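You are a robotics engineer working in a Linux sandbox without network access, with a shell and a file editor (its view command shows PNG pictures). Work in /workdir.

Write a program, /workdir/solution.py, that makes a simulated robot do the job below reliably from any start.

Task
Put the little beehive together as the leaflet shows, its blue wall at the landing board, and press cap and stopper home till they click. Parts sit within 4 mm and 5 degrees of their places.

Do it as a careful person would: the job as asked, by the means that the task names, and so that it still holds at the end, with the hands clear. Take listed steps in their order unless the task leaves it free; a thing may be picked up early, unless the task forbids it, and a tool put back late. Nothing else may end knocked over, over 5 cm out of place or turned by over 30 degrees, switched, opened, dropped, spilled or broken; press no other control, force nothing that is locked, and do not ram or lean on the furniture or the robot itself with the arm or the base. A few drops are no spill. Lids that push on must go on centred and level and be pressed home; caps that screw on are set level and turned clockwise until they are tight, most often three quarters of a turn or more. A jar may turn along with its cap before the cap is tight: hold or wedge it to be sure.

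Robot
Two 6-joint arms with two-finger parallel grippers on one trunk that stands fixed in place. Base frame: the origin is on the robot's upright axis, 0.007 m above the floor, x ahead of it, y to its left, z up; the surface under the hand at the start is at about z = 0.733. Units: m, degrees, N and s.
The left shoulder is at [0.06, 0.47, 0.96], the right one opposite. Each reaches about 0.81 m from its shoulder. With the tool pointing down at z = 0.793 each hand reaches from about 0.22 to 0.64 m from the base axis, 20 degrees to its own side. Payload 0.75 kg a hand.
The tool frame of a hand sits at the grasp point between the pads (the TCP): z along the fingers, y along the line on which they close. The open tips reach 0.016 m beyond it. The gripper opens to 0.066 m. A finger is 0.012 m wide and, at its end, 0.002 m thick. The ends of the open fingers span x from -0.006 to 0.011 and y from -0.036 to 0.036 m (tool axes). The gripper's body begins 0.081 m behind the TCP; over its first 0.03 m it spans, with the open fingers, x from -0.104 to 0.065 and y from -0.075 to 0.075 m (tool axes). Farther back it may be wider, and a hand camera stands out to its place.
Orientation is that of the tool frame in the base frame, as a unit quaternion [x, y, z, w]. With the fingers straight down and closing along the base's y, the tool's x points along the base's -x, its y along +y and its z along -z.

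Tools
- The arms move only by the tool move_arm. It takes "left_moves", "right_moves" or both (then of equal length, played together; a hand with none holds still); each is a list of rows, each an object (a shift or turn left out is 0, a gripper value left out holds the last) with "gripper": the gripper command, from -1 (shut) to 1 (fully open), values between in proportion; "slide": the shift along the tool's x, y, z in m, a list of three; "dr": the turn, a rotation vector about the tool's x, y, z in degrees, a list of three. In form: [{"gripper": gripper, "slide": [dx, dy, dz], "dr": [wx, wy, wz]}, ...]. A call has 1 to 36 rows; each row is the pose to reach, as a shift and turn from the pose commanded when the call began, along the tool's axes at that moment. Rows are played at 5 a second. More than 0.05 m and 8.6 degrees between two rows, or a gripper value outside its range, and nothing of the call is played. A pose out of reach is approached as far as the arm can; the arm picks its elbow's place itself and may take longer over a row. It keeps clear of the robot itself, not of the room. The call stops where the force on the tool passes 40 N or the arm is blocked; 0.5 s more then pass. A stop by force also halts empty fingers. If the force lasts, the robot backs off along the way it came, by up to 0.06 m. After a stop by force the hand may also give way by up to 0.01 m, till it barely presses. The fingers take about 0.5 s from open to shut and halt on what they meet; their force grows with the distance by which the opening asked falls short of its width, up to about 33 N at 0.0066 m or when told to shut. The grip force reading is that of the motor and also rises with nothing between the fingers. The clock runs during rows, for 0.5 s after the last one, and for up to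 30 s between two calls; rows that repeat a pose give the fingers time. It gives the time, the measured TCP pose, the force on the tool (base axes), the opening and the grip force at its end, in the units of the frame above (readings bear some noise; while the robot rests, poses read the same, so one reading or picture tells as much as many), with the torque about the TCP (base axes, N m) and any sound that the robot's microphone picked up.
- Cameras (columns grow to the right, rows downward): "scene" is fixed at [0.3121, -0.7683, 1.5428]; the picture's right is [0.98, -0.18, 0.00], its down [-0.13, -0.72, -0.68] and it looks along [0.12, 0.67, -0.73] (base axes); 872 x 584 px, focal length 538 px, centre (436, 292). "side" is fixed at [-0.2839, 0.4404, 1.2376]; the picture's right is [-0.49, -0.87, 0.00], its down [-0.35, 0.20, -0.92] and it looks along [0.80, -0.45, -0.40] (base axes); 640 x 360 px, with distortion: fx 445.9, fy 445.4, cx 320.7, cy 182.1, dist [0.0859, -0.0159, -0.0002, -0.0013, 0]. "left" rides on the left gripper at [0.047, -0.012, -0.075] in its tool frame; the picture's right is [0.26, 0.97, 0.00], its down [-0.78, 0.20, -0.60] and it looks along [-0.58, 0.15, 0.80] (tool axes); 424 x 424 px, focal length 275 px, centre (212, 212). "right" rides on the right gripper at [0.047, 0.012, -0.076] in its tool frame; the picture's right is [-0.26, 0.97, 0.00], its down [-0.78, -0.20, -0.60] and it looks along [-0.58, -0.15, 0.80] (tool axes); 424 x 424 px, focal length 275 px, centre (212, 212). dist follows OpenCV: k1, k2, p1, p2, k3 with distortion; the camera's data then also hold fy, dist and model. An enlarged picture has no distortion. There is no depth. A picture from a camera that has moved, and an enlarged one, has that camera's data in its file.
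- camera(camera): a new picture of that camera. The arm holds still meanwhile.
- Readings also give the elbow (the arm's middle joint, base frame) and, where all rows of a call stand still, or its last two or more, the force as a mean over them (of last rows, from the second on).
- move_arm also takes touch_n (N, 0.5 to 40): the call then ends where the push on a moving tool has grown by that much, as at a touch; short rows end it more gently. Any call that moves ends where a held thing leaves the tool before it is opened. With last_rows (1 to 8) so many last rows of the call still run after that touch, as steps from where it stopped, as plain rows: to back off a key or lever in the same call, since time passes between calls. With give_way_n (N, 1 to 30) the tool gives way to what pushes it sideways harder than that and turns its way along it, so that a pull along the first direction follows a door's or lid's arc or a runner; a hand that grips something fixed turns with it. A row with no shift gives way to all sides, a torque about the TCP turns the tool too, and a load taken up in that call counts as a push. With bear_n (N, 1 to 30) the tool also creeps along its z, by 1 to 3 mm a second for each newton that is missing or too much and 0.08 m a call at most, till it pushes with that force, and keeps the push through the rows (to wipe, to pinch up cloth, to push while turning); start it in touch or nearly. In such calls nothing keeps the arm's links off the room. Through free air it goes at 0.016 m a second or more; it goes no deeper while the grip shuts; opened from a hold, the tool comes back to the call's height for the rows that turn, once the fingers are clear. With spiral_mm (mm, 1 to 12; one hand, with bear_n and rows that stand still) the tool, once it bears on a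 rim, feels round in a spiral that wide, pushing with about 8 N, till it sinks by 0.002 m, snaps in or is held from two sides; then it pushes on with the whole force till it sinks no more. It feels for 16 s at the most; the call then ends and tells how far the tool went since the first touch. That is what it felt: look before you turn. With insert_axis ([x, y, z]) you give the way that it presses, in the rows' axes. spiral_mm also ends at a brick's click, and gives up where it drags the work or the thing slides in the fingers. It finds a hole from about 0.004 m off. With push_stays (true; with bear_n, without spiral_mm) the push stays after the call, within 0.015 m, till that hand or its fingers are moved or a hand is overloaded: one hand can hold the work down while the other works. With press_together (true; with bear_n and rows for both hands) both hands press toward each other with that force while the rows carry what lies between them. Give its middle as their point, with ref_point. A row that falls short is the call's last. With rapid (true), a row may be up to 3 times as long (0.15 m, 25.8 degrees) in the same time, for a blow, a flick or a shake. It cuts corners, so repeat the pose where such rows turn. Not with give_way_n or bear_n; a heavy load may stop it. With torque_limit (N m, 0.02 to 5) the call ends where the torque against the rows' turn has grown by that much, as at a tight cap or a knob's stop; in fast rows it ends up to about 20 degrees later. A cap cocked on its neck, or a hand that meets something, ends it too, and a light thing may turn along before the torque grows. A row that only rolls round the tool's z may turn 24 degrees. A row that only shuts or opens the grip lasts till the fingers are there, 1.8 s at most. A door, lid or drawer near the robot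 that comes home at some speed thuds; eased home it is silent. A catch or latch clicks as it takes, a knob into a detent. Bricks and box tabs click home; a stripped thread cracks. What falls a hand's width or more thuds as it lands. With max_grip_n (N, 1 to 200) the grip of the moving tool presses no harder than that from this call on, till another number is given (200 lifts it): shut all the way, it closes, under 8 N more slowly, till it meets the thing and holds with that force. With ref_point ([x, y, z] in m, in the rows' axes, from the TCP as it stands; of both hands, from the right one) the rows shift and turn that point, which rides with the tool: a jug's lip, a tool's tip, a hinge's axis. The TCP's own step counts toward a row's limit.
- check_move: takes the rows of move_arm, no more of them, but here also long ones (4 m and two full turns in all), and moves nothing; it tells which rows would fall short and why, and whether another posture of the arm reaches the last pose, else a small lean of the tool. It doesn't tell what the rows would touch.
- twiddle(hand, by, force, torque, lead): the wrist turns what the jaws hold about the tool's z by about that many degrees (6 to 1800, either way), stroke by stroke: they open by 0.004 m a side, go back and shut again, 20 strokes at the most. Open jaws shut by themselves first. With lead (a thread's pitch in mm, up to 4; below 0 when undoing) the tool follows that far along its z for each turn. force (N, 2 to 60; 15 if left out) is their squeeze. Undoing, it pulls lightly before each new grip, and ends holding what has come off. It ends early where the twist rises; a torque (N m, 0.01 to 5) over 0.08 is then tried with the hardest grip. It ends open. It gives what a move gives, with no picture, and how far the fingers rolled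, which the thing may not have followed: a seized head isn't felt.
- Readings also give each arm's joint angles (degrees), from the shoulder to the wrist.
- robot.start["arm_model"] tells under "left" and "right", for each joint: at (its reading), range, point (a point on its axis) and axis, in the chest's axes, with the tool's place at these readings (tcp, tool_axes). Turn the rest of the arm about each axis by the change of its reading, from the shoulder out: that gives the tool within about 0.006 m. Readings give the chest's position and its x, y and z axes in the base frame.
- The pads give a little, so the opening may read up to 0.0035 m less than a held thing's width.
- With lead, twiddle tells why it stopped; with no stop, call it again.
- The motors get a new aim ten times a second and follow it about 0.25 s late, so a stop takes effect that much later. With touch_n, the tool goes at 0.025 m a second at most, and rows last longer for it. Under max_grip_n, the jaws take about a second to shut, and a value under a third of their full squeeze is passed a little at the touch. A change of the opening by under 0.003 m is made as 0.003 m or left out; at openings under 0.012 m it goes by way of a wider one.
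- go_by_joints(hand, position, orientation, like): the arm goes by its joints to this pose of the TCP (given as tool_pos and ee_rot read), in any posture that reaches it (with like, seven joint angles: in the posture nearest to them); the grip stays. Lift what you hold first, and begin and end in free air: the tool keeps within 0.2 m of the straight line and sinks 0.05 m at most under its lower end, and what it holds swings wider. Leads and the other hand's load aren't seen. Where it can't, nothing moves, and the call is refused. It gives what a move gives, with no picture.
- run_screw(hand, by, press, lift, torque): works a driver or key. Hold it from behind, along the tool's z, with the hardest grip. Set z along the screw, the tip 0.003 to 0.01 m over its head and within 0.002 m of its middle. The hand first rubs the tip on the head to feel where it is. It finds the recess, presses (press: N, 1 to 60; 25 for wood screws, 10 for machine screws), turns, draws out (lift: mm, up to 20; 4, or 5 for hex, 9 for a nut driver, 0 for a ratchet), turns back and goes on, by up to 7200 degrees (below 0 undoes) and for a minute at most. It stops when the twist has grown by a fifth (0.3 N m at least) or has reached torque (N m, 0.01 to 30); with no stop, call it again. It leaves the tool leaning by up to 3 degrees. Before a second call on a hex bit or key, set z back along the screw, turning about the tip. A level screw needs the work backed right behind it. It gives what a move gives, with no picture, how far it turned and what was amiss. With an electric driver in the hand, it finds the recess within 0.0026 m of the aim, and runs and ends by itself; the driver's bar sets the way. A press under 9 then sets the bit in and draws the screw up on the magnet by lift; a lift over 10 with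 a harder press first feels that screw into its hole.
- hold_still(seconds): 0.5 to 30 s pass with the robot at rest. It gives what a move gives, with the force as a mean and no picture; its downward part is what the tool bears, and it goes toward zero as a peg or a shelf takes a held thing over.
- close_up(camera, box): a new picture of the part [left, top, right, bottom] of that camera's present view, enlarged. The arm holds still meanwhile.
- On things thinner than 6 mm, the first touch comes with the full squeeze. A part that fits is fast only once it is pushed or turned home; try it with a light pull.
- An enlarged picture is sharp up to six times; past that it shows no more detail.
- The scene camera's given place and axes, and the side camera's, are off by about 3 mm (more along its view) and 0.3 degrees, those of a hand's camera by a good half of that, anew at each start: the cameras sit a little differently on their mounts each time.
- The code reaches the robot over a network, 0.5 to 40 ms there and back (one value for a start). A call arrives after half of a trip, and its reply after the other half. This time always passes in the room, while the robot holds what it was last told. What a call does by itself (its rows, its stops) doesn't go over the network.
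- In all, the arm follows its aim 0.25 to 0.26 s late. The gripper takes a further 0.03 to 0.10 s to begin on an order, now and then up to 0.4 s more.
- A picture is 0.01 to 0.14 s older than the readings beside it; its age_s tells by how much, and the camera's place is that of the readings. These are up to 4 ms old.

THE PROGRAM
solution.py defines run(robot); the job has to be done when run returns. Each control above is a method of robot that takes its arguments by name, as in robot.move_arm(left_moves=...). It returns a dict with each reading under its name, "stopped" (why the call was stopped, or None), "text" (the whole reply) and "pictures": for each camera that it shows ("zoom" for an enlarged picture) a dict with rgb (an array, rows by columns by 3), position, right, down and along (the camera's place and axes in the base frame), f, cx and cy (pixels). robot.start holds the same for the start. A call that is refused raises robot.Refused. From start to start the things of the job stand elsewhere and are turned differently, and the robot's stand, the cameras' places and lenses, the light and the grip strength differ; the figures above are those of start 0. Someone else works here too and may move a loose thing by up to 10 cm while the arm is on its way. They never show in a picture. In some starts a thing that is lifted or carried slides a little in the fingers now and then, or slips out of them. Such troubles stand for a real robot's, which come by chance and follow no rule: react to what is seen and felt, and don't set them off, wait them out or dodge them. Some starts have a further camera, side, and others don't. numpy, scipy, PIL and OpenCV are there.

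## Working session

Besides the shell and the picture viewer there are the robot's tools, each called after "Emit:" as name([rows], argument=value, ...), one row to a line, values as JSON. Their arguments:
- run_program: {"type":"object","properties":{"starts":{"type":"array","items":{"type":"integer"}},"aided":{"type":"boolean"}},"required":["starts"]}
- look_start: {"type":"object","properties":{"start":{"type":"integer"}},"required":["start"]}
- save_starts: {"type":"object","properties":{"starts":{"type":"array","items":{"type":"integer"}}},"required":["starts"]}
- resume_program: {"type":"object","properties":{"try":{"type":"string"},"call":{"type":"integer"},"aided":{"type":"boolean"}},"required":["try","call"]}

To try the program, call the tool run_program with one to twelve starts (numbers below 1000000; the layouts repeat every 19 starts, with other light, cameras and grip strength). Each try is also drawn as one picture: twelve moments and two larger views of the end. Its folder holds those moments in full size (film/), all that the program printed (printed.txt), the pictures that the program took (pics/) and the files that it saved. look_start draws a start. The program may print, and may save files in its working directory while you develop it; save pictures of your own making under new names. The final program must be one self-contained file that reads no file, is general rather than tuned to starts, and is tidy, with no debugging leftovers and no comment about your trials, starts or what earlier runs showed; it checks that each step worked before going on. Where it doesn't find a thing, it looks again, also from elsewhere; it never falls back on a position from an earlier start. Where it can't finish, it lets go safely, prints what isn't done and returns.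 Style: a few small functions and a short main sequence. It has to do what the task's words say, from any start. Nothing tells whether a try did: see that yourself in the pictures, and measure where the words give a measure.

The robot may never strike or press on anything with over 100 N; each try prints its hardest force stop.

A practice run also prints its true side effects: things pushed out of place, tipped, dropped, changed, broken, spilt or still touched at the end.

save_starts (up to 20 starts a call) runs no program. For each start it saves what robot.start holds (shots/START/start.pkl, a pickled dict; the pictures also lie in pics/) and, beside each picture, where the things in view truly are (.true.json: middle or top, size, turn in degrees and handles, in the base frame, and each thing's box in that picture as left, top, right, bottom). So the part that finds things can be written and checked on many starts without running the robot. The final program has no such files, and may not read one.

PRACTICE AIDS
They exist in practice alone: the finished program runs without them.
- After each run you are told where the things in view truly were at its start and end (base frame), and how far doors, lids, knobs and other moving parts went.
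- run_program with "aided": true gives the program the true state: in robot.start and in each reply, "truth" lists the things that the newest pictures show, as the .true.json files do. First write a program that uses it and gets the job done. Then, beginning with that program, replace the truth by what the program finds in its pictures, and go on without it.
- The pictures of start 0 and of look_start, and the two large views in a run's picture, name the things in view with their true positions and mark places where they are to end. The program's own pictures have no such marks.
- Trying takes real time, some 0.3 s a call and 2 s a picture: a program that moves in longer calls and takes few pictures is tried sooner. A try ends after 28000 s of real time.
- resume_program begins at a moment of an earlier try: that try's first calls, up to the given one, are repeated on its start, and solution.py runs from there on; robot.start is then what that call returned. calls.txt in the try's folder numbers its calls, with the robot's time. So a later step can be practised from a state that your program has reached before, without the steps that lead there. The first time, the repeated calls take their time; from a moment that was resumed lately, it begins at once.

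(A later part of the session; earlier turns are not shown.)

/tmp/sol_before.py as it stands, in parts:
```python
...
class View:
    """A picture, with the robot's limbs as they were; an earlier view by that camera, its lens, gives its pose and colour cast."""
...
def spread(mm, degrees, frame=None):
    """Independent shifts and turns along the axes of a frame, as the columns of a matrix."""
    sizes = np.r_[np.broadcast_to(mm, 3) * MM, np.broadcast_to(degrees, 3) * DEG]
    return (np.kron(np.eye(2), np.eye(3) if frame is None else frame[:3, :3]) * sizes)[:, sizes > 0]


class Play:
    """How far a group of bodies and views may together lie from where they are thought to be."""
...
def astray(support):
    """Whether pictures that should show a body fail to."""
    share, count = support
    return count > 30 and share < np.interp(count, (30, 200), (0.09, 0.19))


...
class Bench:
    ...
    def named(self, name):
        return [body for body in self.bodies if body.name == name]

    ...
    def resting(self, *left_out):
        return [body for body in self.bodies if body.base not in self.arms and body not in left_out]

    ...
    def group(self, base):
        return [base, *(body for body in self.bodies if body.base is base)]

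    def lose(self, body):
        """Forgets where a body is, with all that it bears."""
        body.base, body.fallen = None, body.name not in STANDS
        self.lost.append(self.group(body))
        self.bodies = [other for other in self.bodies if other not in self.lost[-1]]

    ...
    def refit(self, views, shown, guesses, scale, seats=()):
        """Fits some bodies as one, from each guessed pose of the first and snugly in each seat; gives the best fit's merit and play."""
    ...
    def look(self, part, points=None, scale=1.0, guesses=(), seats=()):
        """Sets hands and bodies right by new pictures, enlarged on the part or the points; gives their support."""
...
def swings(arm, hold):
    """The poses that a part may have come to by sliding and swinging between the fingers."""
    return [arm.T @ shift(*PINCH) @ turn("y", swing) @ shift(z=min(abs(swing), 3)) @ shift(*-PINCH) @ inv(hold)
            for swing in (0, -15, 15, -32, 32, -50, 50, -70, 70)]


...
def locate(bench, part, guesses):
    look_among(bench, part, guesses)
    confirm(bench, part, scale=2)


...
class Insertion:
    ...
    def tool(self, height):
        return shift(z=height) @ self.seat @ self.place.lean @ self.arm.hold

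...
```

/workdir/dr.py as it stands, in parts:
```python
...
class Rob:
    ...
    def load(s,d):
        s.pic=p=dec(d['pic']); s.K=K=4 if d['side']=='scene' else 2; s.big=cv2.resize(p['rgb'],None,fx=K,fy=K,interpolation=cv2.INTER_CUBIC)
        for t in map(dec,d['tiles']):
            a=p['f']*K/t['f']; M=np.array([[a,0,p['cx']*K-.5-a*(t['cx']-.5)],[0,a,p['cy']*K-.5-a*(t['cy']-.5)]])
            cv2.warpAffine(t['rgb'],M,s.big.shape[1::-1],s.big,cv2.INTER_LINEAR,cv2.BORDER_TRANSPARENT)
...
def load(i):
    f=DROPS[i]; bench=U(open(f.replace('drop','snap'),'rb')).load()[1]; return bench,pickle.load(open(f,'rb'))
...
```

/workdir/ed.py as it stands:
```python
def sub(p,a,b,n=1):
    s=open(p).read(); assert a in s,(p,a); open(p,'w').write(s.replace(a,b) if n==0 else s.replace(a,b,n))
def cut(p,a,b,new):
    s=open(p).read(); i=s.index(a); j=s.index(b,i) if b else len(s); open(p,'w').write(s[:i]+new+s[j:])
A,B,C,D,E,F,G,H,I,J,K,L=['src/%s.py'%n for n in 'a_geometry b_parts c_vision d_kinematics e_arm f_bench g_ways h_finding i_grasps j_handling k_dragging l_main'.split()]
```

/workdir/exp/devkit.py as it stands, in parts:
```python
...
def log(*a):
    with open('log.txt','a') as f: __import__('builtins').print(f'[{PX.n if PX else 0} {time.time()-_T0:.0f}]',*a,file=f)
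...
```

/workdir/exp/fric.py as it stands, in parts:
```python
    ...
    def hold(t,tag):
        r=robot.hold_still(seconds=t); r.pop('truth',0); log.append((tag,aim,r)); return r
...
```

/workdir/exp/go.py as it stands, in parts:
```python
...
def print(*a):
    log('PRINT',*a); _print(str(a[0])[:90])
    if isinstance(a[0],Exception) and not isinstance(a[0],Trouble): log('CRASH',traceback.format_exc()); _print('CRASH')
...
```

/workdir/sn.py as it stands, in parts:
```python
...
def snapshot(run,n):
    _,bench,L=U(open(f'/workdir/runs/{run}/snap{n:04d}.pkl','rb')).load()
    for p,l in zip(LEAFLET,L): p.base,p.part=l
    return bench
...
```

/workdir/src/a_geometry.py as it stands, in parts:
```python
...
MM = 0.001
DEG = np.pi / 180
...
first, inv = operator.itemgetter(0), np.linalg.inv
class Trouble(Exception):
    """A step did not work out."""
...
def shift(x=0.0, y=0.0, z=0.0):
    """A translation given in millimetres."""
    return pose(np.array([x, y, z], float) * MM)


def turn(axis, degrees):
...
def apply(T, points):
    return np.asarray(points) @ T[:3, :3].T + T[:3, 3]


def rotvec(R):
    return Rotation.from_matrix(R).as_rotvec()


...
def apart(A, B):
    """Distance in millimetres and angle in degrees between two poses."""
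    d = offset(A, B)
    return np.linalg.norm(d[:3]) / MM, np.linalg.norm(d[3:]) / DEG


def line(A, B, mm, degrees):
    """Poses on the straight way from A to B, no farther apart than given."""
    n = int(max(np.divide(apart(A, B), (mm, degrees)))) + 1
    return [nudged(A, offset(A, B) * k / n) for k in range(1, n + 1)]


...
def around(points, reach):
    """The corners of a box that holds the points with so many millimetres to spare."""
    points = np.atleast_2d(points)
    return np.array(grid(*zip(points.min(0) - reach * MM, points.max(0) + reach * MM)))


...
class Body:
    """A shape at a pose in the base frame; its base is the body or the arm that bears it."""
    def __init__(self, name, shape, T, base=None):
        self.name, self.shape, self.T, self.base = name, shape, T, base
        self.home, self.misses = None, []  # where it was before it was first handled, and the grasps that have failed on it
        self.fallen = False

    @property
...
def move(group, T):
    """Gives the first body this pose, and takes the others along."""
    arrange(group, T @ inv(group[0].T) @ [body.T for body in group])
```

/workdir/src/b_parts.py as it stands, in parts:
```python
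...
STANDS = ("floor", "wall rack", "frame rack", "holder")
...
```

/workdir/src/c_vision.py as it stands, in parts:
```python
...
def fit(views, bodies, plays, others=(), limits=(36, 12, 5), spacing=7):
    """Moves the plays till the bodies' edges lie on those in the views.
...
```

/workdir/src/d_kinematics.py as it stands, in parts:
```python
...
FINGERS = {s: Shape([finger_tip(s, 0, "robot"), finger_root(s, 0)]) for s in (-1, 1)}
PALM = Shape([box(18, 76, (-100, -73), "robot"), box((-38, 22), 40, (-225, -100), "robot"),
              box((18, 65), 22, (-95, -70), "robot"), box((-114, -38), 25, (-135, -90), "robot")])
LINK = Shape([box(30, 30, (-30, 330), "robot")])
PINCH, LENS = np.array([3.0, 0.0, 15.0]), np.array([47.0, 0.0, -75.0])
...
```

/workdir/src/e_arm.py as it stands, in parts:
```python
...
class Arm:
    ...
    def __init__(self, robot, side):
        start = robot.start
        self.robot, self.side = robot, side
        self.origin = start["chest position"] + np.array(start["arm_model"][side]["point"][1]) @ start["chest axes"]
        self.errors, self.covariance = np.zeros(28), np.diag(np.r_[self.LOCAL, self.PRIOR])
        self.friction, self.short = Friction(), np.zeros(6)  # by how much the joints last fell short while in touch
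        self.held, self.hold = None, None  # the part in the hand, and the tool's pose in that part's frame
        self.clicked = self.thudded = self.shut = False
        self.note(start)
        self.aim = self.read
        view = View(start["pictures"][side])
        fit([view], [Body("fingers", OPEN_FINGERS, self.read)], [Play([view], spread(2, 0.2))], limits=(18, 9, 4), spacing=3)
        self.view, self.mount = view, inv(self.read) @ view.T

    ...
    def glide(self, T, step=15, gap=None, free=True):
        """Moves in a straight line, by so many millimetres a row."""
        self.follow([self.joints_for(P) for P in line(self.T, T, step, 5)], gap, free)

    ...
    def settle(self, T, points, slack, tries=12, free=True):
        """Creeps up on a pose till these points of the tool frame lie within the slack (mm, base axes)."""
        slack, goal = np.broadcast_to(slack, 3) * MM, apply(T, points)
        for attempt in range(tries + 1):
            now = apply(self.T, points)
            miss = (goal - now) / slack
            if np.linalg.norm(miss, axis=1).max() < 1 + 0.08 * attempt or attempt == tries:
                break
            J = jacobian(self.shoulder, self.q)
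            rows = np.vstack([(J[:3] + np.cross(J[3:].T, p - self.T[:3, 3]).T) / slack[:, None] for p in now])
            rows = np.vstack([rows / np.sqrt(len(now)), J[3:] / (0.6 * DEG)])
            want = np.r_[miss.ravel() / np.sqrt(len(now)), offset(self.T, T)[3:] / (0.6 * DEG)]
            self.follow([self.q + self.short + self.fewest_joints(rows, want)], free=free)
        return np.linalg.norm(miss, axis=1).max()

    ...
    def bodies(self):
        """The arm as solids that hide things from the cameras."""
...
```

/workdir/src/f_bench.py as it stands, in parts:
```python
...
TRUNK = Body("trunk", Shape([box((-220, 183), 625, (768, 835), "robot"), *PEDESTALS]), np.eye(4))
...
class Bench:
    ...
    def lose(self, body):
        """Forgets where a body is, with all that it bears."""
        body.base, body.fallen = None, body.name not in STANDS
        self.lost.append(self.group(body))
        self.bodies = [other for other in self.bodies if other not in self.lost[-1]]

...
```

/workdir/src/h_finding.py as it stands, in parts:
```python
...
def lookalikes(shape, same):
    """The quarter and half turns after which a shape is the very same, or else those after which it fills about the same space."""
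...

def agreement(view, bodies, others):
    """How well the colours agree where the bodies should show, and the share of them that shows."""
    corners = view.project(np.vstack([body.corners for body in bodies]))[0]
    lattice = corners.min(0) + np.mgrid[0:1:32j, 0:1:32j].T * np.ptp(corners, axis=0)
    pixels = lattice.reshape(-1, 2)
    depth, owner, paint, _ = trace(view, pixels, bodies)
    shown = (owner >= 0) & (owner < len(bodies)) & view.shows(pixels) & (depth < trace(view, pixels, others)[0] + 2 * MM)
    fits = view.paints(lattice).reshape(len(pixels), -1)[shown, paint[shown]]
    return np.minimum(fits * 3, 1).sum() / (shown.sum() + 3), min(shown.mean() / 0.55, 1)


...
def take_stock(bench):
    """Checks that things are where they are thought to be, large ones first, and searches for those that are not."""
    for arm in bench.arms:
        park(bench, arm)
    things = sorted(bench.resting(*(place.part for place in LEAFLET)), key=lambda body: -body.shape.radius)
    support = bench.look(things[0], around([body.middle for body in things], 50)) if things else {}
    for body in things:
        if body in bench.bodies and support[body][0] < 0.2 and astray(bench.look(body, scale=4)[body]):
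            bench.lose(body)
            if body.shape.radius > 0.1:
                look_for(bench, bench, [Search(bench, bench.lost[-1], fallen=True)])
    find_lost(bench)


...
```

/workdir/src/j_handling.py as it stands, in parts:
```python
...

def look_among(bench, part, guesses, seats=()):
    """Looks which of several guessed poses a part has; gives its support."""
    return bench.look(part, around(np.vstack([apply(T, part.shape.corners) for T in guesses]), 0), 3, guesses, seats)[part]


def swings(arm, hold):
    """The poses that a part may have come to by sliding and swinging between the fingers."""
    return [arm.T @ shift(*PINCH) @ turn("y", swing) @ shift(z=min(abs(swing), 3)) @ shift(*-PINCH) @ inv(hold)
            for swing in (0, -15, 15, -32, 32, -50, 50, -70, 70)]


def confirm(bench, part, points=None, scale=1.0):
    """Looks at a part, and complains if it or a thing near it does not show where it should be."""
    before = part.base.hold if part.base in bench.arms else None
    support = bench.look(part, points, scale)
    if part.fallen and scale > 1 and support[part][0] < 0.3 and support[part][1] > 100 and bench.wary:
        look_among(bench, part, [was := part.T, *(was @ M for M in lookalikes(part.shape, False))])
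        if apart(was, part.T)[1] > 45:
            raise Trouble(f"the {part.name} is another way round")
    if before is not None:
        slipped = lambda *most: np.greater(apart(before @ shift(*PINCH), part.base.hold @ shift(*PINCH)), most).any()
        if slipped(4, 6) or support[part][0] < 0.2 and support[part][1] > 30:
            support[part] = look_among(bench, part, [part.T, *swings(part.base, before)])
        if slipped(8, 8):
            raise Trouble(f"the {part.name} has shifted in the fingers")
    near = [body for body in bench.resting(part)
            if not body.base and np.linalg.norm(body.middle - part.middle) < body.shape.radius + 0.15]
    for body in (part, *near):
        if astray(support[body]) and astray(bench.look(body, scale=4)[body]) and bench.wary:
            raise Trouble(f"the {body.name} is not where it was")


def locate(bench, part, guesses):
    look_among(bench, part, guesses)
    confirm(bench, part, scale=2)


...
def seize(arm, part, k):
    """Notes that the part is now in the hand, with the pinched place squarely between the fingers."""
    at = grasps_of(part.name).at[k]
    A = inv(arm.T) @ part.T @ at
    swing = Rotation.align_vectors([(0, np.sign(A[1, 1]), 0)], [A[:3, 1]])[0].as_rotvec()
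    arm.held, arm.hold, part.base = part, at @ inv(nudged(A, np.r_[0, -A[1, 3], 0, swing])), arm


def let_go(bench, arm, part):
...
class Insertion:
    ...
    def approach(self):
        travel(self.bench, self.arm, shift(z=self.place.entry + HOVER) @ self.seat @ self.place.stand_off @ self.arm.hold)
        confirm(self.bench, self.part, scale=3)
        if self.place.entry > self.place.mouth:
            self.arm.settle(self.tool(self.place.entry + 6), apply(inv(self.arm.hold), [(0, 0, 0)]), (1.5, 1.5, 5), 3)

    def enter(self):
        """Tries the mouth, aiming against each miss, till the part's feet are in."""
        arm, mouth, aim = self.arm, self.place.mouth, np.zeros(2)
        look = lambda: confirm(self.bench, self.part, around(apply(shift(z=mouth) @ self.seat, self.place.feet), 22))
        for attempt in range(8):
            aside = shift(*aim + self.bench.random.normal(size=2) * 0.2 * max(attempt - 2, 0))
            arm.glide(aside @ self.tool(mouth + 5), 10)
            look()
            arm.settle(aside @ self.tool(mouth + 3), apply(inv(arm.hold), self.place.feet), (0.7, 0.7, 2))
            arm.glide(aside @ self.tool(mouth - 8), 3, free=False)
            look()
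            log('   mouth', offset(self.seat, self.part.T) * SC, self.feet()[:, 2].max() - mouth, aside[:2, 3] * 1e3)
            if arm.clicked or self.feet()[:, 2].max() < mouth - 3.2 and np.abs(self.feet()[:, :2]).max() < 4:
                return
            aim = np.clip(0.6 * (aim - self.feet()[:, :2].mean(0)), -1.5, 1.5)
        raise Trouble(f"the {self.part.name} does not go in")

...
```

```bash
cd /workdir && sed -n 136,247p src/i_grasps.py | cut -c1-200
```

```text
def place_costs(bench, arm, part, place, holds, widths):
    """For each hold the cost of setting the part in its place, and the best of the place's equal seats."""
    costs = []
    for seat in place.poses():
        tools = shift(z=place.drop) @ seat @ holds
        cost = slant_cost(part, holds, seat) * (1 if place.base else 0.2)
        k = np.nonzero(cost < 12)[0]
        rise = place.entry - place.drop
        way = np.array([tools, tools @ shift(z=-30), shift(z=rise / 2) @ tools, shift(z=rise + HOVER) @ tools,
                        shift(z=place.entry + HOVER) @ seat @ place.stand_off @ holds])
        cost[cost >= 12] = np.inf
        cost[k] += tightness(bench, arm, part, way[:, k], widths[k] + 5, True)
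        costs.append(cost)
    return np.min(costs, 0), np.argmin(costs, 0)


def onward_costs(bench, part, place, hand_overs):
    """For each arm and grasp the cost of getting the part to its place with at most so many hand-overs."""
    grasps = grasps_of(part.name)
    direct = {arm: place_costs(bench, arm, part, place, grasps.T, grasps.width)[0] for arm in bench.arms}
    costs = direct
    for _ in range(hand_overs):
        costs = {arm: np.minimum(direct[arm], HAND_OVER_COST + (grasps.pairs + costs[bench.other(arm)]).min(1))
                 for arm in bench.arms}
    return costs


def hand_attitudes(tilts, step):
    """Attitudes of a tool that leans from straight down by these angles, to all sides and rolled all round."""
    return np.array([turn("z", yaw) @ turn("y", 180 - tilt) @ turn("z", roll - yaw)
                     for tilt in tilts for yaw in range(0, 360, step if tilt else 360) for roll in range(0, 360, step)])


@functools.cache
def meeting_poses():
    """Poses of a tool between the shoulders, high over the table."""
    attitudes = hand_attitudes((0, 22, 45, 68, 90), 30)
    return np.vstack([pose(position) @ attitudes for position in grid((0.33, 0.42, 0.5), (-0.1, 0, 0.1), (0.98, 1.08))])


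def plan_meeting(bench, giver, onward):
    """The taker's best grasp for a hand-over, with the pose at which the giver holds the part out."""
    part, taker = giver.held, bench.other(giver)
    grasps, best = grasps_of(part.name), (np.inf, None, None)
    giving = strain(backward(giver.shoulder, meeting_poses())) + twist_cost(part, giver.hold, meeting_poses())
    middles = meeting_poses() @ inv(giver.hold) @ np.r_[part.shape.middle, 1]
    giving += np.interp(bench.mat_room()[cells(middles)], (0, 80), (2.5, 0)) + 3 * np.maximum(middles[:, 2] - 0.9, 0)
    tools, giving = meeting_poses()[giving < 6], giving[giving < 6]
    costs = grasps.beside(giver.hold, giver.gap) + onward + miss_cost(part)
    for k in np.argsort(costs)[:40]:
        if costs[k] + 0.5 >= best[0]:
            break
        takes = tools @ inv(giver.hold) @ grasps.T[k]
        q = backward(taker.shoulder, np.array([takes, takes @ shift(z=-55)]))
        total = costs[k] + giving + strain(q).max(0) + twist_cost(part, grasps.T[k], takes)
        total += 0.3 * strain(backward(giver.shoulder, tools @ shift(z=-45))) + 99 * (np.ptp(q, axis=0).max(1) > 1)
        few = np.argsort(total)[:12]
        a = giver.balls(backward(giver.shoulder, tools[few]))
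        b = taker.balls(q[0, few], grasps.width[k])
        free = (room(np.hstack([a, b]), bench.obstacles()) > 0.03) & (room_between(a[:, -12:], b[:, -12:]) > 0.03)
        for j in few[free][:1]:
            best = min(best, (total[j], k, tools[j]), key=first)
    if best[0] > 90:
        part.misses.append(giver.hold)
        raise Trouble(f"the {part.name} cannot be passed to the other hand")
    return best[1:]


class Place:
    """Where a part goes: one of several equal seats, on the hive's floor or on the table.

    Heights over the seat (mm): at entry the part reaches the hive, at mouth the fit gets close, at drop it is let go.
    """

    def __init__(self, name, seats, entry, mouth=0, drop=0, clicks=False):
        self.name, self.seats, self.entry, self.mouth, self.drop, self.clicks = name, seats, entry, mouth, drop, clicks
        slide = "slide" in name  # a slide comes down well clear of its wall, and then with its foot along it
        self.stand_off, self.lean = shift(y=-14 * slide), shift(y=0.6 * slide) @ turn("x", 1.5 * slide)
        self.base, self.part = None, None  # the floor that it is on, and the part that has been set in it
        corners = SHAPES[name].corners
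        self.feet = corners[np.abs(corners[:, 2] / MM - (76.4 if name in ("feeder", "frame") else 0)) < 1]

    def poses(self):
        return [seat if self.base is None else self.base.T @ seat for seat in self.seats]

    def holds(self, part):
        """Whether the part sits in one of the seats; a round one may be turned any way, and the slab is loose in its feeder."""
        axes, slack = slice(2 if len(self.seats) > 2 else 0, 3), (9 if self.name == "slab" else 3.8) * MM
        return any(np.linalg.norm(apply(seat, part.shape.middle) - part.middle) < slack
                   and (apply(part.T, self.feet) - apply(seat, self.feet))[:, 2].max() < 1.1 * slack
                   and np.linalg.norm((seat - part.T)[:3, axes], axis=0).max() < 4.8 * DEG for seat in self.poses())


def ways(count, seat):
    return [seat @ turn("z", 360 * k / count) for k in range(count)]


FRONT, BACK = shift(0, -63, 30), shift(0, 63, 30) @ turn("z", 180)
LEAFLET = [
    Place("white wall", [BACK], 105, 105), Place("blue wall", [FRONT], 105, 105),
    *(Place("end wall", ways(2, shift(x, 0, 30) @ turn("z", 90)), 105, 105) for x in (-101, 101)),
    Place("yellow slide", [FRONT @ shift(y=-5.5)], 48, 48, drop=28),
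    Place("green slide", [BACK @ shift(y=-5.5)], 48, 48, drop=28),
    Place("feeder", ways(2, shift(70, 0, 40.4)), 95, 18.6),
    Place("slab", ways(2, shift(70, 0, 43.4)), 82, 82, drop=18),
    *(Place("frame", ways(2, shift(x, 0, 40.4)), 95, 18.6) for x in (-70, 35, -35, 0)),
    Place("crown board", [shift(0, 0, 125.4)], 10, 10),
    Place("cage", ways(12, shift(-17.5, 0, 78.6)), 52, 52),
    Place("stopper", ways(12, shift(70, 0, 125.4)), 4.7, 4.7, clicks=True),
    Place("cap", ways(12, shift(-17.5, 0, 141)), 8, 8, clicks=True),
    Place("roof", ways(2, shift(0, 0, 122.5)), 32.5, 12.5),
]
```

```bash
cd /workdir && sed -n 1,75p src/c_vision.py | cut -c1-180; grep -n "^def fit" -A8 src/c_vision.py; cat sn.py | head -20; grep -n "PINCH =\|^PINCH\b\|PINCH," src/d_kinematics.py
```

```text
# ---------------------------------------------------------------- pictures

def tones(rgb):
    """Brightness and two hue coordinates, on a logarithmic scale."""
    r, g, b = np.moveaxis(np.log(np.asarray(rgb, np.float32) + 10), -1, 0)
    return np.stack([(r + g + b) / 3, r - g, b - g], -1)


def colour_cast(tone):
    """By how much light and camera have shifted the hues of a picture, as the mat shows."""
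    thinned, cast = tone[::6, ::6].reshape(-1, 3), np.zeros(3, np.float32)
    for _ in range(6):
        weight = likeness(thinned - cast, 0) ** 2
        cast[1:] += weight @ (thinned - cast - HUES[0, :3])[:, 1:] / (weight.sum() + 30)
    return cast


class View:
    """A picture, with the robot's limbs as they were; an earlier view by that camera, its lens, gives its pose and colour cast."""

    def __init__(self, picture, lens=None, limbs=()):
        self.rgb, self.f = np.asarray(picture["rgb"]), picture["f"]
        axes = np.array([picture[k] for k in ("right", "down", "along")]).T
        self.T = lens.T if lens else pose(picture["position"], Rotation.from_matrix(axes).as_matrix())
        self.centre = np.array([picture["cx"], picture["cy"]]) - 0.5
        self.size = np.array(self.rgb.shape[1::-1])
        self.tones = tones(cv2.GaussianBlur(self.rgb.astype(np.float32), (0, 0), 0.8))
        self.cast = lens.cast if lens else colour_cast(self.tones)
        self.tones -= self.cast
        self.riders = [(limb.shape, inv(self.T) @ limb.T) for limb in limbs]

    @property
    def limbs(self):
        return [Body("limb", shape, self.T @ T) for shape, T in self.riders]

    def project(self, points):
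        p = (points - self.T[:3, 3]) @ self.T[:3, :3]
        return self.centre + self.f * p[..., :2] / np.maximum(p[..., 2:], 1e-4), p[..., 2]

    def rays(self, pixels):
        """Directions in the base frame, one metre long along the camera's axis."""
        p = (pixels - self.centre) / self.f
        return p @ self.T[:3, :2].T + self.T[:3, 2]

    def shows(self, pixels, border=0):
        return ((pixels >= border) & (pixels <= self.size - 1 - border)).all(-1)

    def sample(self, pixels):
        return cv2.remap(self.tones, pixels.astype(np.float32), None, cv2.INTER_LINEAR, borderMode=cv2.BORDER_REPLICATE)

    def paints(self, pixels):
        """For a grid of pixels, how well each paint fits compared with the best one, from 0 to 1."""
        thinned = self.tones[::6, ::6]
        weight = likeness(thinned, 0) ** 2 + 1e-3
        tone = self.sample(pixels) - [np.average(thinned[..., 0], weights=weight), 0, 0]
        miss = (((tone[..., None, :] - HUES[:, :3]) / HUES[:, 3:]) ** 2).sum(-1)
        return np.exp(-0.5 * (miss - np.minimum(miss.min(-1, keepdims=True), 6))).astype(np.float32)


def trace(view, pixels, bodies):
    """What each pixel should show: depth, index of the body, paint and surface normal."""
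    n = len(pixels)
    depth, owner, paint, normal = np.full(n, 9.0), np.full(n, -1), np.zeros(n, int), np.zeros((n, 3))
    rays = view.rays(pixels)
    lines = unit(rays)
    for index, body in enumerate([*bodies, *view.limbs]):
        away = body.middle - view.T[:3, 3]
        near = np.nonzero(away @ away - (lines @ away) ** 2 < body.shape.radius ** 2)[0]
        if not len(near):
            continue
        eye, local = apply(inv(body.T), view.T[:3, 3]), (rays[near] @ body.T[:3, :3]).T
        for solid in body.shape.solids:
            slope = solid.planes[:, :3] @ local + 1e-12
            t = -(solid.planes[:, :3] @ eye + solid.planes[:, 3])[:, None] / slope
            entries = np.where(slope < 0, t, -9.0)
206:def fit(views, bodies, plays, others=(), limits=(36, 12, 5), spacing=7):
207-    """Moves the plays till the bodies' edges lie on those in the views.
208-
209-    Gives, for each body, the share of its edge points that the pictures bear out, and their number.
210-    """
211-    support = {body: (0.0, 0) for body in bodies}
212-    for limit in limits:
213-        found = [edge_evidence(view, bodies, plays, others, limit, spacing) for view in views]
214-        *evidence, index = [np.concatenate(column) for column in zip(*found)]
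"""load a snapshot offline: bench=snapshot('034_start118',285)"""
from dr import *
def snapshot(run,n):
    _,bench,L=U(open(f'/workdir/runs/{run}/snap{n:04d}.pkl','rb')).load()
    for p,l in zip(LEAFLET,L): p.base,p.part=l
    return bench
G['log']=print; G['SC']=SC=np.array([1e3]*3+[1/DEG]*3)
np.set_printoptions(precision=1,suppress=True,linewidth=200)
def topmap(bench,extra=(),f='v/a.jpg',K=2.4):
    m=bench.mat_room(); im=np.zeros(m.shape+(3,),np.uint8); im[m>0]=(70,90,70); im[bench.mat]=(110,150,110); im=cv2.resize(im,None,fx=K,fy=K,interpolation=cv2.INTER_NEAREST)
    P=lambda p:np.int32(((p[...,:2]-GROUND[0,0,:2])/CELL+.5)[...,::-1]*K)
    for b in bench.bodies: cv2.polylines(im,[cv2.convexHull(P(b.corners))],True,(255,255,255),1)
    for s,T in extra: cv2.polylines(im,[cv2.convexHull(P(apply(T,s.corners)))],True,(255,0,255),1)
    for a in bench.arms: cv2.circle(im,tuple(map(int,P(a.shoulder))),int(.72/CELL*K),(255,255,0),1)
    Image.fromarray(im[::-1,::-1]).save(f)
88:PINCH, LENS = np.array([3.0, 0.0, 15.0]), np.array([47.0, 0.0, -75.0])
```

```bash
cd /workdir && cat dr.py | head -20; cat > /tmp/h1.py <<'EOF'
from sn import *
import types,time
def setup(run,snapn,n,side):
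    bench=snapshot(run,snapn); d=pickle.load(open(f'/workdir/runs/{run}/look{n:04d}.pkl','rb'))
    R=[];k=0
    for nm,T in d['robot']:
        R.append(Body(nm,FINGERS[(-1,1)[k%2]] if nm=='finger' else PALM if nm=='palm' else LINK,T)); k+=nm=='finger'
    V=[View(dict(rgb=cv2.imdecode(v['rgb'],1),f=v['f'],cx=v['c'][0]+.5,cy=v['c'][1]+.5,right=0,down=0,along=0),types.SimpleNamespace(T=v['T'],cast=v['cast']),[TRUNK,*R]) for v in d['views']]
    for b,(nm,T,_) in zip(bench.bodies,d['bodies']): assert b.name==nm; b.T=T
    part=bench.bodies[d['part']]; arm=bench.arms[side]; arm.T=R[5*side+2].T; part.base=arm; arm.held=part
    return bench,V,part,arm
if __name__=='__main__':
  bench,V,part,arm=setup('064_start190',1094,1147,1); hold=inv(part.T)@arm.T
  for n in map(int,sys.argv[1:]):
    bench,V,part,arm=setup('064_start190',1094,n,1); out=[]; t=time.time()
    for dx,dz in itertools.product((0,-18,18),(0,-15,-30,-45)):
        for sw in (0,-15,15,-32,32,-50,50):
            T=arm.T@shift(dx,0,dz)@shift(*PINCH)@turn('y',sw)@shift(*-PINCH)@inv(hold)
            m,_=bench.refit(V,[part],[T],3); D=shift(*-PINCH)@inv(arm.T)@part.T@hold@shift(*PINCH)
            out.append((round(m,2),dx,dz,sw,D[:3,3]*1e3,rotvec(D[:3,:3])/DEG))
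    print(n,time.time()-t)
    for o in sorted(out,key=first)[::-1][:7]: print('  ',*o)
EOF
export OMP_NUM_THREADS=1 OPENBLAS_NUM_THREADS=1; for n in 1153 1173 1179 1296 1305; do PYTHONPATH=$PYTHONPATH:/workdir python3 /tmp/h1.py $n > /tmp/o$n.txt & done; wait; cat /tmp/o1153.txt /tmp/o1173.txt /tmp/o1179.txt /tmp/o1296.txt /tmp/o1305.txt
```

```text
"""offline drop data"""
from dev import *
import dev,os
G=dev.__dict__
dec=lambda p:{**p,'rgb':cv2.imdecode(p['rgb'],1)}
DROPS=sorted(glob.glob('/workdir/runs/0*/drop*.pkl'),key=lambda f:(f.split('_')[0],int(f.split('start')[1].split('/')[0]),f))
class Rob:
    Refused=KeyError
    def load(s,d):
        s.pic=p=dec(d['pic']); s.K=K=4 if d['side']=='scene' else 2; s.big=cv2.resize(p['rgb'],None,fx=K,fy=K,interpolation=cv2.INTER_CUBIC)
        for t in map(dec,d['tiles']):
            a=p['f']*K/t['f']; M=np.array([[a,0,p['cx']*K-.5-a*(t['cx']-.5)],[0,a,p['cy']*K-.5-a*(t['cy']-.5)]])
            cv2.warpAffine(t['rgb'],M,s.big.shape[1::-1],s.big,cv2.INTER_LINEAR,cv2.BORDER_TRANSPARENT)
    def camera(s,camera): return dict(pictures={camera:s.pic})
    def close_up(s,camera,box):
        p=s.pic; h,w=p['rgb'].shape[:2]; l,t,r,b=box; z=min(w/(r-l),h/(b-t),1.5*s.K)
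        im=cv2.resize(s.big[t*s.K:b*s.K,l*s.K:r*s.K],None,fx=z/s.K,fy=z/s.K,interpolation=cv2.INTER_AREA if z<s.K else cv2.INTER_CUBIC)
        return dict(pictures={'zoom':{**p,'rgb':im,'f':p['f']*z,'cx':(p['cx']-l)*z,'cy':(p['cy']-t)*z}})
class U(pickle.Unpickler):
    def persistent_load(s,k): return ROB if k=='robot' else G[k[6:]] if k.startswith('class ') else {**SHAPES,'TABLE':TABLE}[k]
1153 19.07649254798889
   0.44 18 -30 -32 [  5.3   0.  -21.2] [ -1.3 -29.2   0.6]
   0.44 18 -30 -15 [  5.3  -0.  -20.6] [ -1.3 -29.    0.6]
   0.44 18 -15 -32 [  5.2   0.  -21.2] [ -1.3 -29.2   0.6]
   0.43 18 -15 -50 [  5.5   0.1 -21.5] [ -1.3 -29.5   0.6]
   0.43 18 -15 -15 [  5.2   0.  -21.1] [ -1.3 -29.2   0.6]
   0.43 -18 -30 -15 [  5.4  -0.  -21.7] [ -1.3 -28.8   0.7]
   0.43 -18 -15 -32 [  5.1  -0.1 -20.9] [ -1.4 -29.2   0.7]
1173 14.554737329483032
   0.32 -18 -45 15 [ -6.3  -0.  -64.7] [-1.4  6.7  1.2]
   0.27 -18 -45 32 [ -3.8  -3.  -64.8] [-3.5 21.7  4.5]
   0.26 0 -45 15 [ -3.3  -0.2 -61.2] [-1.4 16.1  2.5]
   0.24 -18 -45 50 [ -5.6  -2.3 -57.9] [-3.1 27.5  4.2]
   0.22 -18 -30 32 [-13.3  -5.1 -46.3] [-4.7 28.   4. ]
   0.21 -18 -30 50 [-17.   -5.3 -37.3] [-4.7 36.8  4.3]
   0.21 0 -45 32 [  6.8  -0.1 -58.1] [-1.2 18.   4.2]
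1179 18.75422978401184
   0.34 -18 -45 15 [ -3.8   1.  -65.2] [-0.3  7.9  2.3]
   0.34 0 -45 0 [ -3.4   0.8 -65.1] [-0.5  7.8  2.4]
   0.28 18 -45 0 [ -3.    0.8 -66. ] [0.  6.3 2.4]
   0.28 0 -45 15 [ -8.1  -2.  -60.9] [-2.4 13.1  3.3]
   0.22 -18 -45 32 [-12.7  -3.8 -53.1] [-3.5 17.8  3.5]
   0.18 18 -30 15 [  2.9  -0.3 -47.4] [-3.6 21.5  4.9]
   0.18 18 -30 0 [ -6.   -1.9 -41.1] [-2.6 20.3  4. ]
1296 18.5400493144989
   0.4 -18 -45 15 [ -9.6  -0.  -65. ] [-0.7  8.8  2.7]
   0.4 0 -45 15 [ -9.5   0.1 -65.1] [-0.5  8.8  2.7]
   0.29 18 -45 15 [-10.4   4.8 -52.1] [ 2.6 17.8  0.3]
   0.24 -18 -45 32 [-18.9   4.6 -48.5] [ 2.9 22.6  1.1]
   0.24 0 -45 32 [-14.5   5.1 -43.9] [ 3.7 25.1  0.2]
   0.23 0 -45 0 [ -1.   -0.4 -46.7] [-0.9  6.1  2.7]
   0.23 0 -30 32 [-14.1   4.9 -41.2] [ 3.5 24.3  0.3]
1305 18.04909920692444
   0.3 -18 -45 -15 [-17.6  -0.8 -62.9] [  1.6 -11.1   0.6]
   0.3 -18 -45 0 [-17.6  -0.8 -62.9] [  1.6 -11.1   0.6]
   0.27 0 -45 0 [ -1.4  -0.7 -59.4] [ 1.6 -8.9  0.9]
   0.23 -18 -45 50 [-15.8  -1.7 -39. ] [-0.8 56.2 -4.5]
   0.22 -18 -30 50 [-26.8  -0.6 -24. ] [ 1.1 71.1 -1.1]
   0.22 0 -30 50 [-18.5  -2.9 -29.3] [-1.7 65.3 -3.4]
   0.21 18 -45 -32 [ 16.8  -0.4 -56. ] [  1.6 -28.5  -1. ]
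```

```bash
cd /workdir && cat > /tmp/e.py <<'EOF'
from ed import *
cut(J,'def confirm(bench, part','def locate(','''def find_in_hand(bench, arm, hold):
    """Looks how the held part has swung, and if need be how far it was pushed in between the fingers; gives its support."""
    part = arm.held
    support = look_among(bench, part, [part.T, *swings(arm, hold)])
    if support[0] > 0.24:
        return support
    holds = [arm.grasp @ shift(x, 0, z) for x in (-12, 12) for z in (0, 20, 40, 60) if z * MM < part.shape.radius]
    return look_among(bench, part, [part.T, *(T for hold in holds for T in swings(arm, hold))])


def confirm(bench, part, points=None, scale=1.0):
    """Looks at a part, and complains if it or a thing near it does not show where it should be."""
    before = part.base.hold if part.base in bench.arms else None
    support = bench.look(part, points, scale)
    if support[part][0] < 0.3 and support[part][1] > 100 and bench.wary and scale > 2 - part.fallen and mistakable(part):
        support[part] = look_among(bench, part, [was := part.T, *mistakable(part)])
        if np.greater(apart(was, part.T), (20, 45)).any():
            raise Trouble(f"the {part.name} is not as it seemed")
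    if before is not None:
        slipped = lambda *most: np.greater(apart(before @ shift(*PINCH), part.base.hold @ shift(*PINCH)), most).any()
        if slipped(4, 6) or support[part][1] > 30 and support[part][0] < (0.28 if part.shape.radius > 0.03 else 0.2):
            support[part] = find_in_hand(bench, part.base, before)
        if slipped(8, 8) and bench.wary:
            raise Trouble(f"the {part.name} has shifted in the fingers")
    near = [body for body in bench.resting(part)
            if not body.base and np.linalg.norm(body.middle - part.middle) < body.shape.radius + 0.15]
    for body in (part, *near):
        if astray(support[body]) and astray(bench.look(body, scale=4)[body]) and bench.wary:
            body.doubts += 1
            raise Trouble(f"the {body.name} is not where it was")


''')
cut(J,'def look_among(','def swings(','')
sub(J,'''swing])), arm
''','''swing])), arm
    arm.grasp = arm.hold
''')
sub(J,'''(1.5, 1.5, 5), 3)
''','''(1.5, 1.5, 5), 3)
            self.arm.glide(self.tool(self.place.entry - 24), 6, free=False)
            confirm(self.bench, self.part, scale=2)
''')
sub(E,'''        self.held, self.hold = None, None  # the part in the hand, and the tool's pose in that part's frame
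''','''        self.held = self.hold = self.grasp = None  # the part in the hand, and the tool's pose in that part's frame now and at first
''')
sub(E,'''        slack, goal = np.broadcast_to(slack, 3) * MM, apply(T, points)
''','''        slack, goal, friction, least = np.broadcast_to(slack, 3) * MM, apply(T, points), copy.deepcopy(self.friction), np.inf
''')
sub(E,'''            miss = (goal - now) / slack
''','''            miss, least = (goal - now) / slack, min(least, np.abs(goal - now).max())
            if free and np.abs(goal - now).max() > least + 5 * MM:
                self.friction = friction
                raise Trouble(f"the {self.side} hand has met something")
''')
sub(A,'''        self.fallen = False
''','''        self.fallen, self.doubts = False, 0  # doubts: how often it has not shown where it should be
''')
sub(F,'''body.base, body.fallen = None, body.name not in STANDS''','''body.base, body.fallen, body.doubts = None, body.name not in STANDS, 0''')
sub(H,'''def agreement(''','''def mistakable(body):
    """The poses in which some of a body's edges would be just where they are: slid along its sides, or turned if it has fallen."""
    sides = [side for side in np.eye(3) if abs(body.T[2, :3] @ side) < 0.1 and not body.base]
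    steps = [shift(*step * side) for side in sides for step in (-30, 30, -60, 60, -90, 90) if abs(step) * MM < body.shape.radius]
    return [body.T @ M for M in steps + body.fallen * lookalikes(body.shape, False)]


def look_among(bench, part, guesses, seats=()):
    """Looks which of several guessed poses a part has; gives its support."""
    return bench.look(part, around(np.vstack([apply(T, part.shape.corners) for T in guesses]), 0), 3, guesses, seats)[part]


def agreement(''')
cut(H,'''        if body in bench.bodies and support[body][0] < 0.2 and''','''            bench.lose(body)
            if body.shape.radius''','''        if body in bench.bodies and support[body][0] < 0.3 and mistakable(body):
            support[body] = look_among(bench, body, [body.T, *mistakable(body)])
        if body in bench.bodies and (body.doubts > 1 or support[body][0] < 0.2 and astray(bench.look(body, scale=4)[body])):
''')
EOF
PYTHONPATH=$PYTHONPATH:/workdir python3 /tmp/e.py; grep -n "def take_stock" -A18 src/h_finding.py; cat dev.py | head -12; grep -n "def around" -A5 src/a_geometry.py; grep -n "def apart" -A5 src/a_geometry.py
```

```text
353:def take_stock(bench):
354-    """Checks that things are where they are thought to be, large ones first, and searches for those that are not."""
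355-    for arm in bench.arms:
356-        park(bench, arm)
357-    things = sorted(bench.resting(*(place.part for place in LEAFLET)), key=lambda body: -body.shape.radius)
358-    support = bench.look(things[0], around([body.middle for body in things], 50)) if things else {}
359-    for body in things:
360-        if body in bench.bodies and support[body][0] < 0.3 and mistakable(body):
361-            support[body] = look_among(bench, body, [body.T, *mistakable(body)])
362-        if body in bench.bodies and (body.doubts > 1 or support[body][0] < 0.2 and astray(bench.look(body, scale=4)[body])):
363-            bench.lose(body)
364-            if body.shape.radius > 0.1:
365-                look_for(bench, bench, [Search(bench, bench.lost[-1], fallen=True)])
366-    find_lost(bench)
367-
368-
369-def survey(bench):
370-    """Finds everything on the table."""
371-    bench.bodies, bench.lost = [], []
import glob,json,pickle,time,sys
for _f in sorted(glob.glob('/workdir/src/*.py')): exec(compile(open(_f).read(),_f,'exec'))
from PIL import Image
from mont import mont
from tr import things
np.set_printoptions(precision=2,suppress=True,linewidth=200)
def loadpic(f):
    f=f.replace('.png','');p=json.load(open(f+'.json'));p['rgb']=np.array(Image.open(f+'.png').convert('RGB'));return p
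def overlay(view,bodies,others=(),k=1,spacing=3):
    im=cv2.resize(view.rgb,None,fx=k,fy=k,interpolation=cv2.INTER_CUBIC)
    px=visible_edges(view,bodies,others,spacing)[1]
    for p in (px+0.5)*k-0.5: cv2.circle(im,(int(p[0]*16),int(p[1]*16)),8,(255,0,255),-1,cv2.LINE_AA,4)
98:def around(points, reach):
99-    """The corners of a box that holds the points with so many millimetres to spare."""
100-    points = np.atleast_2d(points)
101-    return np.array(grid(*zip(points.min(0) - reach * MM, points.max(0) + reach * MM)))
102-
103-
74:def apart(A, B):
75-    """Distance in millimetres and angle in degrees between two poses."""
76-    d = offset(A, B)
77-    return np.linalg.norm(d[:3]) / MM, np.linalg.norm(d[3:]) / DEG
78-
79-
```

```bash
cd /workdir && grep -vE "settle" runs/064_start185/log.txt | awk '/force on the tool/{print p3; print p2; print p1; f=22} {p3=p2; p2=p1; p1=$0} f-->0' | cut -c1-330 | head -34; echo; grep -vE "settle" runs/064_start190/log.txt | grep -B7 -A3 "force on the tool" | cut -c1-330 | head -16
```

```text
[356 466] look yellow slide 0.44/556 moved [-0.6 -0.4 -0.6  3.6 -6.3  1.6] right [-0.6 -0.1  0.9 -0.   0.1 -0. ] 4 views all 0.34 cpu 0.4
[359 469] look yellow slide 0.43/320 moved [-0.2  0.1  0.   0.1  0.1  0. ] 3 views all 0.33 cpu 0.9
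[360 471] look roof 0.17/254 moved [ 2.5 -1.4  0.   0.   0.   1.4] 1 views all 0.36 cpu 0.2
[361 473] move_arm ['stopped in row 8 (right hand): the force on the tool passed its limit at 40 N (the readings are from after the stop); the commanded pose is now the measured one']
[359 469] look yellow slide 0.43/320 moved [-0.2  0.1  0.   0.1  0.1  0. ] 3 views all 0.33 cpu 0.9
[360 471] look roof 0.17/254 moved [ 2.5 -1.4  0.   0.   0.   1.4] 1 views all 0.36 cpu 0.2
[361 473] move_arm ['stopped in row 8 (right hand): the force on the tool passed its limit at 40 N (the readings are from after the stop); the commanded pose is now the measured one']
[361 473] PRINT stopped in row 8 (right hand): the force on the tool passed its limit at 40 N (the readings are from after the stop); the commanded pose is now the measured one
[361 473] RECOVER
[367 481] look yellow slide 0.43/524 moved [-0.6  0.   1.1  0.9  1.7  0. ] 4 views all 0.33 cpu 1.0
[370 483] look yellow slide 0.41/430 moved [ 0.1 -0.   0.6  0.4  0.3  0.2] 3 views all 0.33 cpu 0.3
[372 485] look roof 0.21/507 moved [ 0.6  0.7 -0.3  0.   0.   0.1] 2 views all 0.38 cpu 0.3
[377 493] look floor 0.43/530 moved [-0.1 -0.  -0.1  0.   0.   0.1] 4 views all 0.38 cpu 0.5
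[377 493] look white wall 0.00/0 moved [0. 0. 0. 0. 0. 0.] 0 views all 0.00 cpu 0.0
[377 493] look blue wall 0.00/0 moved [0. 0. 0. 0. 0. 0.] 0 views all 0.00 cpu 0.0
[377 493] look frame 0.00/0 moved [0. 0. 0. 0. 0. 0.] 0 views all 0.00 cpu 0.0
[377 493] look frame 0.00/0 moved [0. 0. 0. 0. 0. 0.] 0 views all 0.00 cpu 0.0
[377 493] SNAP FILL 0 white wall call 377 clock 322.8
[377 493] SET_ASIDE yellow slide
[378 498] move_arm ['heard: thud', 'stopped in row 13 (right hand): the held thing left the tool; the commanded pose is now the measured one']
[378 498] PRINT stopped in row 13 (right hand): the held thing left the tool; the commanded pose is now the measured one
[378 498] RECOVER
[385 507] look floor 0.41/606 moved [-0.1  0.1 -0.1  0.   0.   0. ] 2 views all 0.43 cpu 0.4
[386 508] glance scene 
[393 514] find yellow slide scene False 0.37 [ 565.8 -377.2  739.4] -84 tilt 77 cpu 1.3
[395 517] glance right [-0.4  0.2 -0.2  0.1 -0.1  0.2]
[399 525] find yellow slide right True 0.35 [ 565.3 -377.4  740.6] -84 tilt 77 cpu 4.0
[399 525] SNAP FILL 0 white wall call 399 clock 346.3
[399 527]    drag plan wall rack merit 19.0 from 155.9 [ -3.9 -47.8  31.9] 7 of 7 try 2 8185 []

[417 547] look white wall 0.46/1230 moved [ 1.1  4.4 -0.6  2.7 -0.9 -0.1] 5 views all 0.46 cpu 0.7
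[422 550] look white wall 0.46/874 moved [ 0.1 -0.6 -0.1 -0.1 -0.  -0.2] 4 views all 0.50 cpu 0.6
[432 558] look white wall 0.47/856 moved [-0.   0.4  0.4  0.  -0.   0.1] 4 views all 0.50 cpu 0.6
[432 558]    mouth [  2.3   2.2 101.2   0.3  -0.5   0.2] -2.9807668620197774 [0. 0.]
[437 561] look white wall 0.47/878 moved [-0.1  0.   0.2  0.  -0.1  0. ] 4 views all 0.50 cpu 0.6
[448 569] look white wall 0.48/855 moved [-0.2 -0.1 -0.1 -0.1  0.1 -0. ] 4 views all 0.50 cpu 0.6
[448 570]    mouth [ -0.9  -2.9 101.6  -0.1  -0.1  -0.3] -3.430472999320102 [-1.4 -1.3]
[449 572] move_arm ['stopped in row 8 (right hand): the force on the tool passed its limit at 46 N (the readings are from after the stop); the commanded pose is now the measured one']
[449 572] PRINT stopped in row 8 (right hand): the force on the tool passed its limit at 46 N (the readings are from after the stop); the commanded pose is now the measured one
[449 572] RECOVER
[455 580] look white wall 0.45/729 moved [-5.7 -4.7  6.6 -2.   2.5 -0.3] 4 views all 0.50 cpu 1.7
[458 584] look white wall 0.44/1045 moved [-0.2  0.3 -0.2  0.2  0.1 -0. ] 3 views all 0.47 cpu 0.5
```

```bash
cd /workdir && cat > /tmp/e.py <<'EOF'
from ed import *
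cut(H,'def mistakable(','def agreement(','''def look_among(bench, part, guesses, seats=()):
    """Looks which of several guessed poses a part has; gives its support."""
    return bench.look(part, around(np.vstack([apply(T, part.shape.corners) for T in guesses]), 0), 3, guesses, seats)[part]


def mistaken(bench, body, share, count):
    """Whether a body that shows poorly is found slid along a side, or turned if it has fallen, with some edges still in line."""
    was, sides = body.T, [side for side in np.eye(3) if abs(body.T[2, :3] @ side) < 0.1 and not body.base]
    changes = [shift(*step * side) for side in sides for step in (-30, 30, -60, 60, -90, 90) if abs(step) * MM < body.shape.radius]
    changes += lookalikes(body.shape, False) if body.fallen else []
    if changes and share < 0.3 and count > 100:
        if np.less(look_among(bench, body, [was, *was @ changes]), (share + 0.05, 100)).any():
            move(bench.group(body), was)
    return np.greater(apart(was, body.T), (20, 45)).any()


''')
sub(H,'''        if body in bench.bodies and support[body][0] < 0.3 and mistakable(body):
            support[body] = look_among(bench, body, [body.T, *mistakable(body)])
        if body in bench.bodies and (body.doubts > 1 or support[body][0] < 0.2 and astray(bench.look(body, scale=4)[body])):
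''','''        if body not in bench.bodies or mistaken(bench, body, *support[body]):
            continue
        if body.doubts > 1 or support[body][0] < 0.2 and astray(bench.look(body, scale=4)[body]):
''')
cut(J,'''    if support[part][0] < 0.3 and support[part][1] > 100 and bench.wary''','''    if before is not None''','''    if bench.wary and scale > 2 - part.fallen and mistaken(bench, part, *support[part]):
        raise Trouble(f"the {part.name} is not as it seemed")
''')
EOF
PYTHONPATH=$PYTHONPATH:/workdir python3 /tmp/e.py; cat > /tmp/s2.py <<'EOF'
import glob,re,collections,numpy as np
S=collections.defaultdict(list)
for f in glob.glob('runs/06[24]_start*/log.txt'):
    name=None; prev=None
    for l in open(f):
        m=re.search(r'SET_IN \w+ ([a-z ]+) at',l)
        if m: name=m[1]; prev=None
        m=re.search(r' mouth \[(.*?)\] (\S+)',l)
        if m:
            v=np.array(m[1].split(),float); S[name].append((round(float(m[2]),1),round(np.linalg.norm(v[:2]),1)))
for k,v in S.items(): print(k,len(v),' '.join(f'{a}/{b}' for a,b in sorted(v) if a>-5.5 or b>2))
EOF
python3 /tmp/s2.py
```

```text
white wall 16 -4.1/1.2 -3.4/3.0 -3.0/3.2 -2.0/1.7
blue wall 14 -2.5/1.7
end wall 29 -2.8/0.7 -2.7/0.6 -2.2/1.5
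yellow slide 18 -9.9/2.1 0.1/1.5 0.4/0.8 0.4/1.1 1.6/2.7
green slide 14 0.2/1.1
feeder 15 -11.1/2.9 -9.5/2.5 -0.7/6.8 -0.7/6.8
slab 13 
frame 51 -13.5/5.2 -11.6/3.4 -10.4/2.1 -9.3/3.8 -7.9/2.6 -7.8/2.2 -7.2/2.7 -4.8/2.1 -4.6/1.6 -4.0/5.1 -3.7/4.8 -3.5/8.7 -3.0/8.1 -0.1/8.0 0.2/5.4
crown board 17 -5.4/1.4 -5.2/0.6 -4.7/0.9 -0.6/2.5 -0.5/2.3 -0.4/1.6 -0.2/1.7 0.5/2.0
cage 13 -1.0/2.9
stopper 21 -5.4/0.1 -4.5/1.2 -4.3/0.1 -4.3/2.0 -4.2/1.1 -4.1/1.4 -4.1/1.6 -4.0/0.9 -4.0/1.2 -3.8/1.6 -3.7/1.9 -2.1/1.4 -2.0/0.9 -1.8/0.8 -1.5/1.5 -1.3/0.6 -1.3/0.7 -1.2/0.6 -1.1/0.3 -0.8/1.3
cap 12 
roof 12 
```

```bash
cd /workdir && cat > /tmp/e.py <<'EOF'
from ed import *
sub(J,'''        arm, mouth, aim = self.arm, self.place.mouth, np.zeros(2)
''','''        arm, mouth, aim = self.arm, self.place.mouth, np.zeros(2)
        chamfer = 4.5 if mouth > 20 else 3.2
''')
sub(J,'< mouth - 3.2 and','< mouth - chamfer and')
EOF
PYTHONPATH=$PYTHONPATH:/workdir python3 /tmp/e.py; cat > /tmp/h2.py <<'EOF'
from h1 import *
for n in (141,147,191):
    bench,V,part,arm=setup('064_start185',147,n,1); part.base=None
    body=bench.named('roof')[0]; was=body.T
    print(n,fit(V,bench.bodies,[Play([body],spread(1,1))],limits=(5,))[body])
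    for d in (0,-30,30,-60,60,-90,90):
        m,_=bench.refit(V,[body],[was@shift(d)],3); print('  ',d,round(m,2),body.middle*1e3)
EOF
export OMP_NUM_THREADS=1 OPENBLAS_NUM_THREADS=1; PYTHONPATH=$PYTHONPATH:/workdir:/tmp python3 /tmp/h2.py;  timeout 500 ./mk 2 5
```

```text
141 (np.float64(0.1361099080451857), np.int64(844))
   0 0.13 [ 674.6 -581.1  771.1]
   -30 0.17 [ 669.1 -609.3  771.1]
   30 0.1 [ 680.4 -551.5  771. ]
   -60 0.39 [ 663.8 -640.1  770.2]
   60 0.08 [ 686.1 -522.6  771. ]
   -90 0.23 [ 657.6 -668.4  771. ]
   90 0.07 [ 692.1 -492.   771. ]
147 (np.float64(0.21578124147024214), np.int64(322))
   0 0.2 [ 674.7 -580.5  771.1]
   -30 0.26 [ 668.7 -610.9  771.1]
   30 0.16 [ 680.2 -553.1  771.1]
   -60 0.49 [ 662.5 -639.8  771.4]
   60 0.13 [ 686.1 -523.2  771. ]
   -90 0.26 [ 657.4 -667.3  771.1]
   90 0.1 [ 691.7 -493.9  770.9]
191 (np.float64(0.19079704443834752), np.int64(719))
   0 0.18 [ 674.6 -581.8  770.4]
   -30 0.22 [ 668.6 -612.7  770.3]
   30 0.14 [ 679.9 -555.3  770.3]
   -60 0.4 [ 662.9 -640.8  770.7]
   60 0.12 [ 686.3 -521.9  770.3]
   -90 0.25 [ 657.6 -669.4  770.3]
   90 0.11 [ 691.6 -494.   770.4]
missing []
missing []
```

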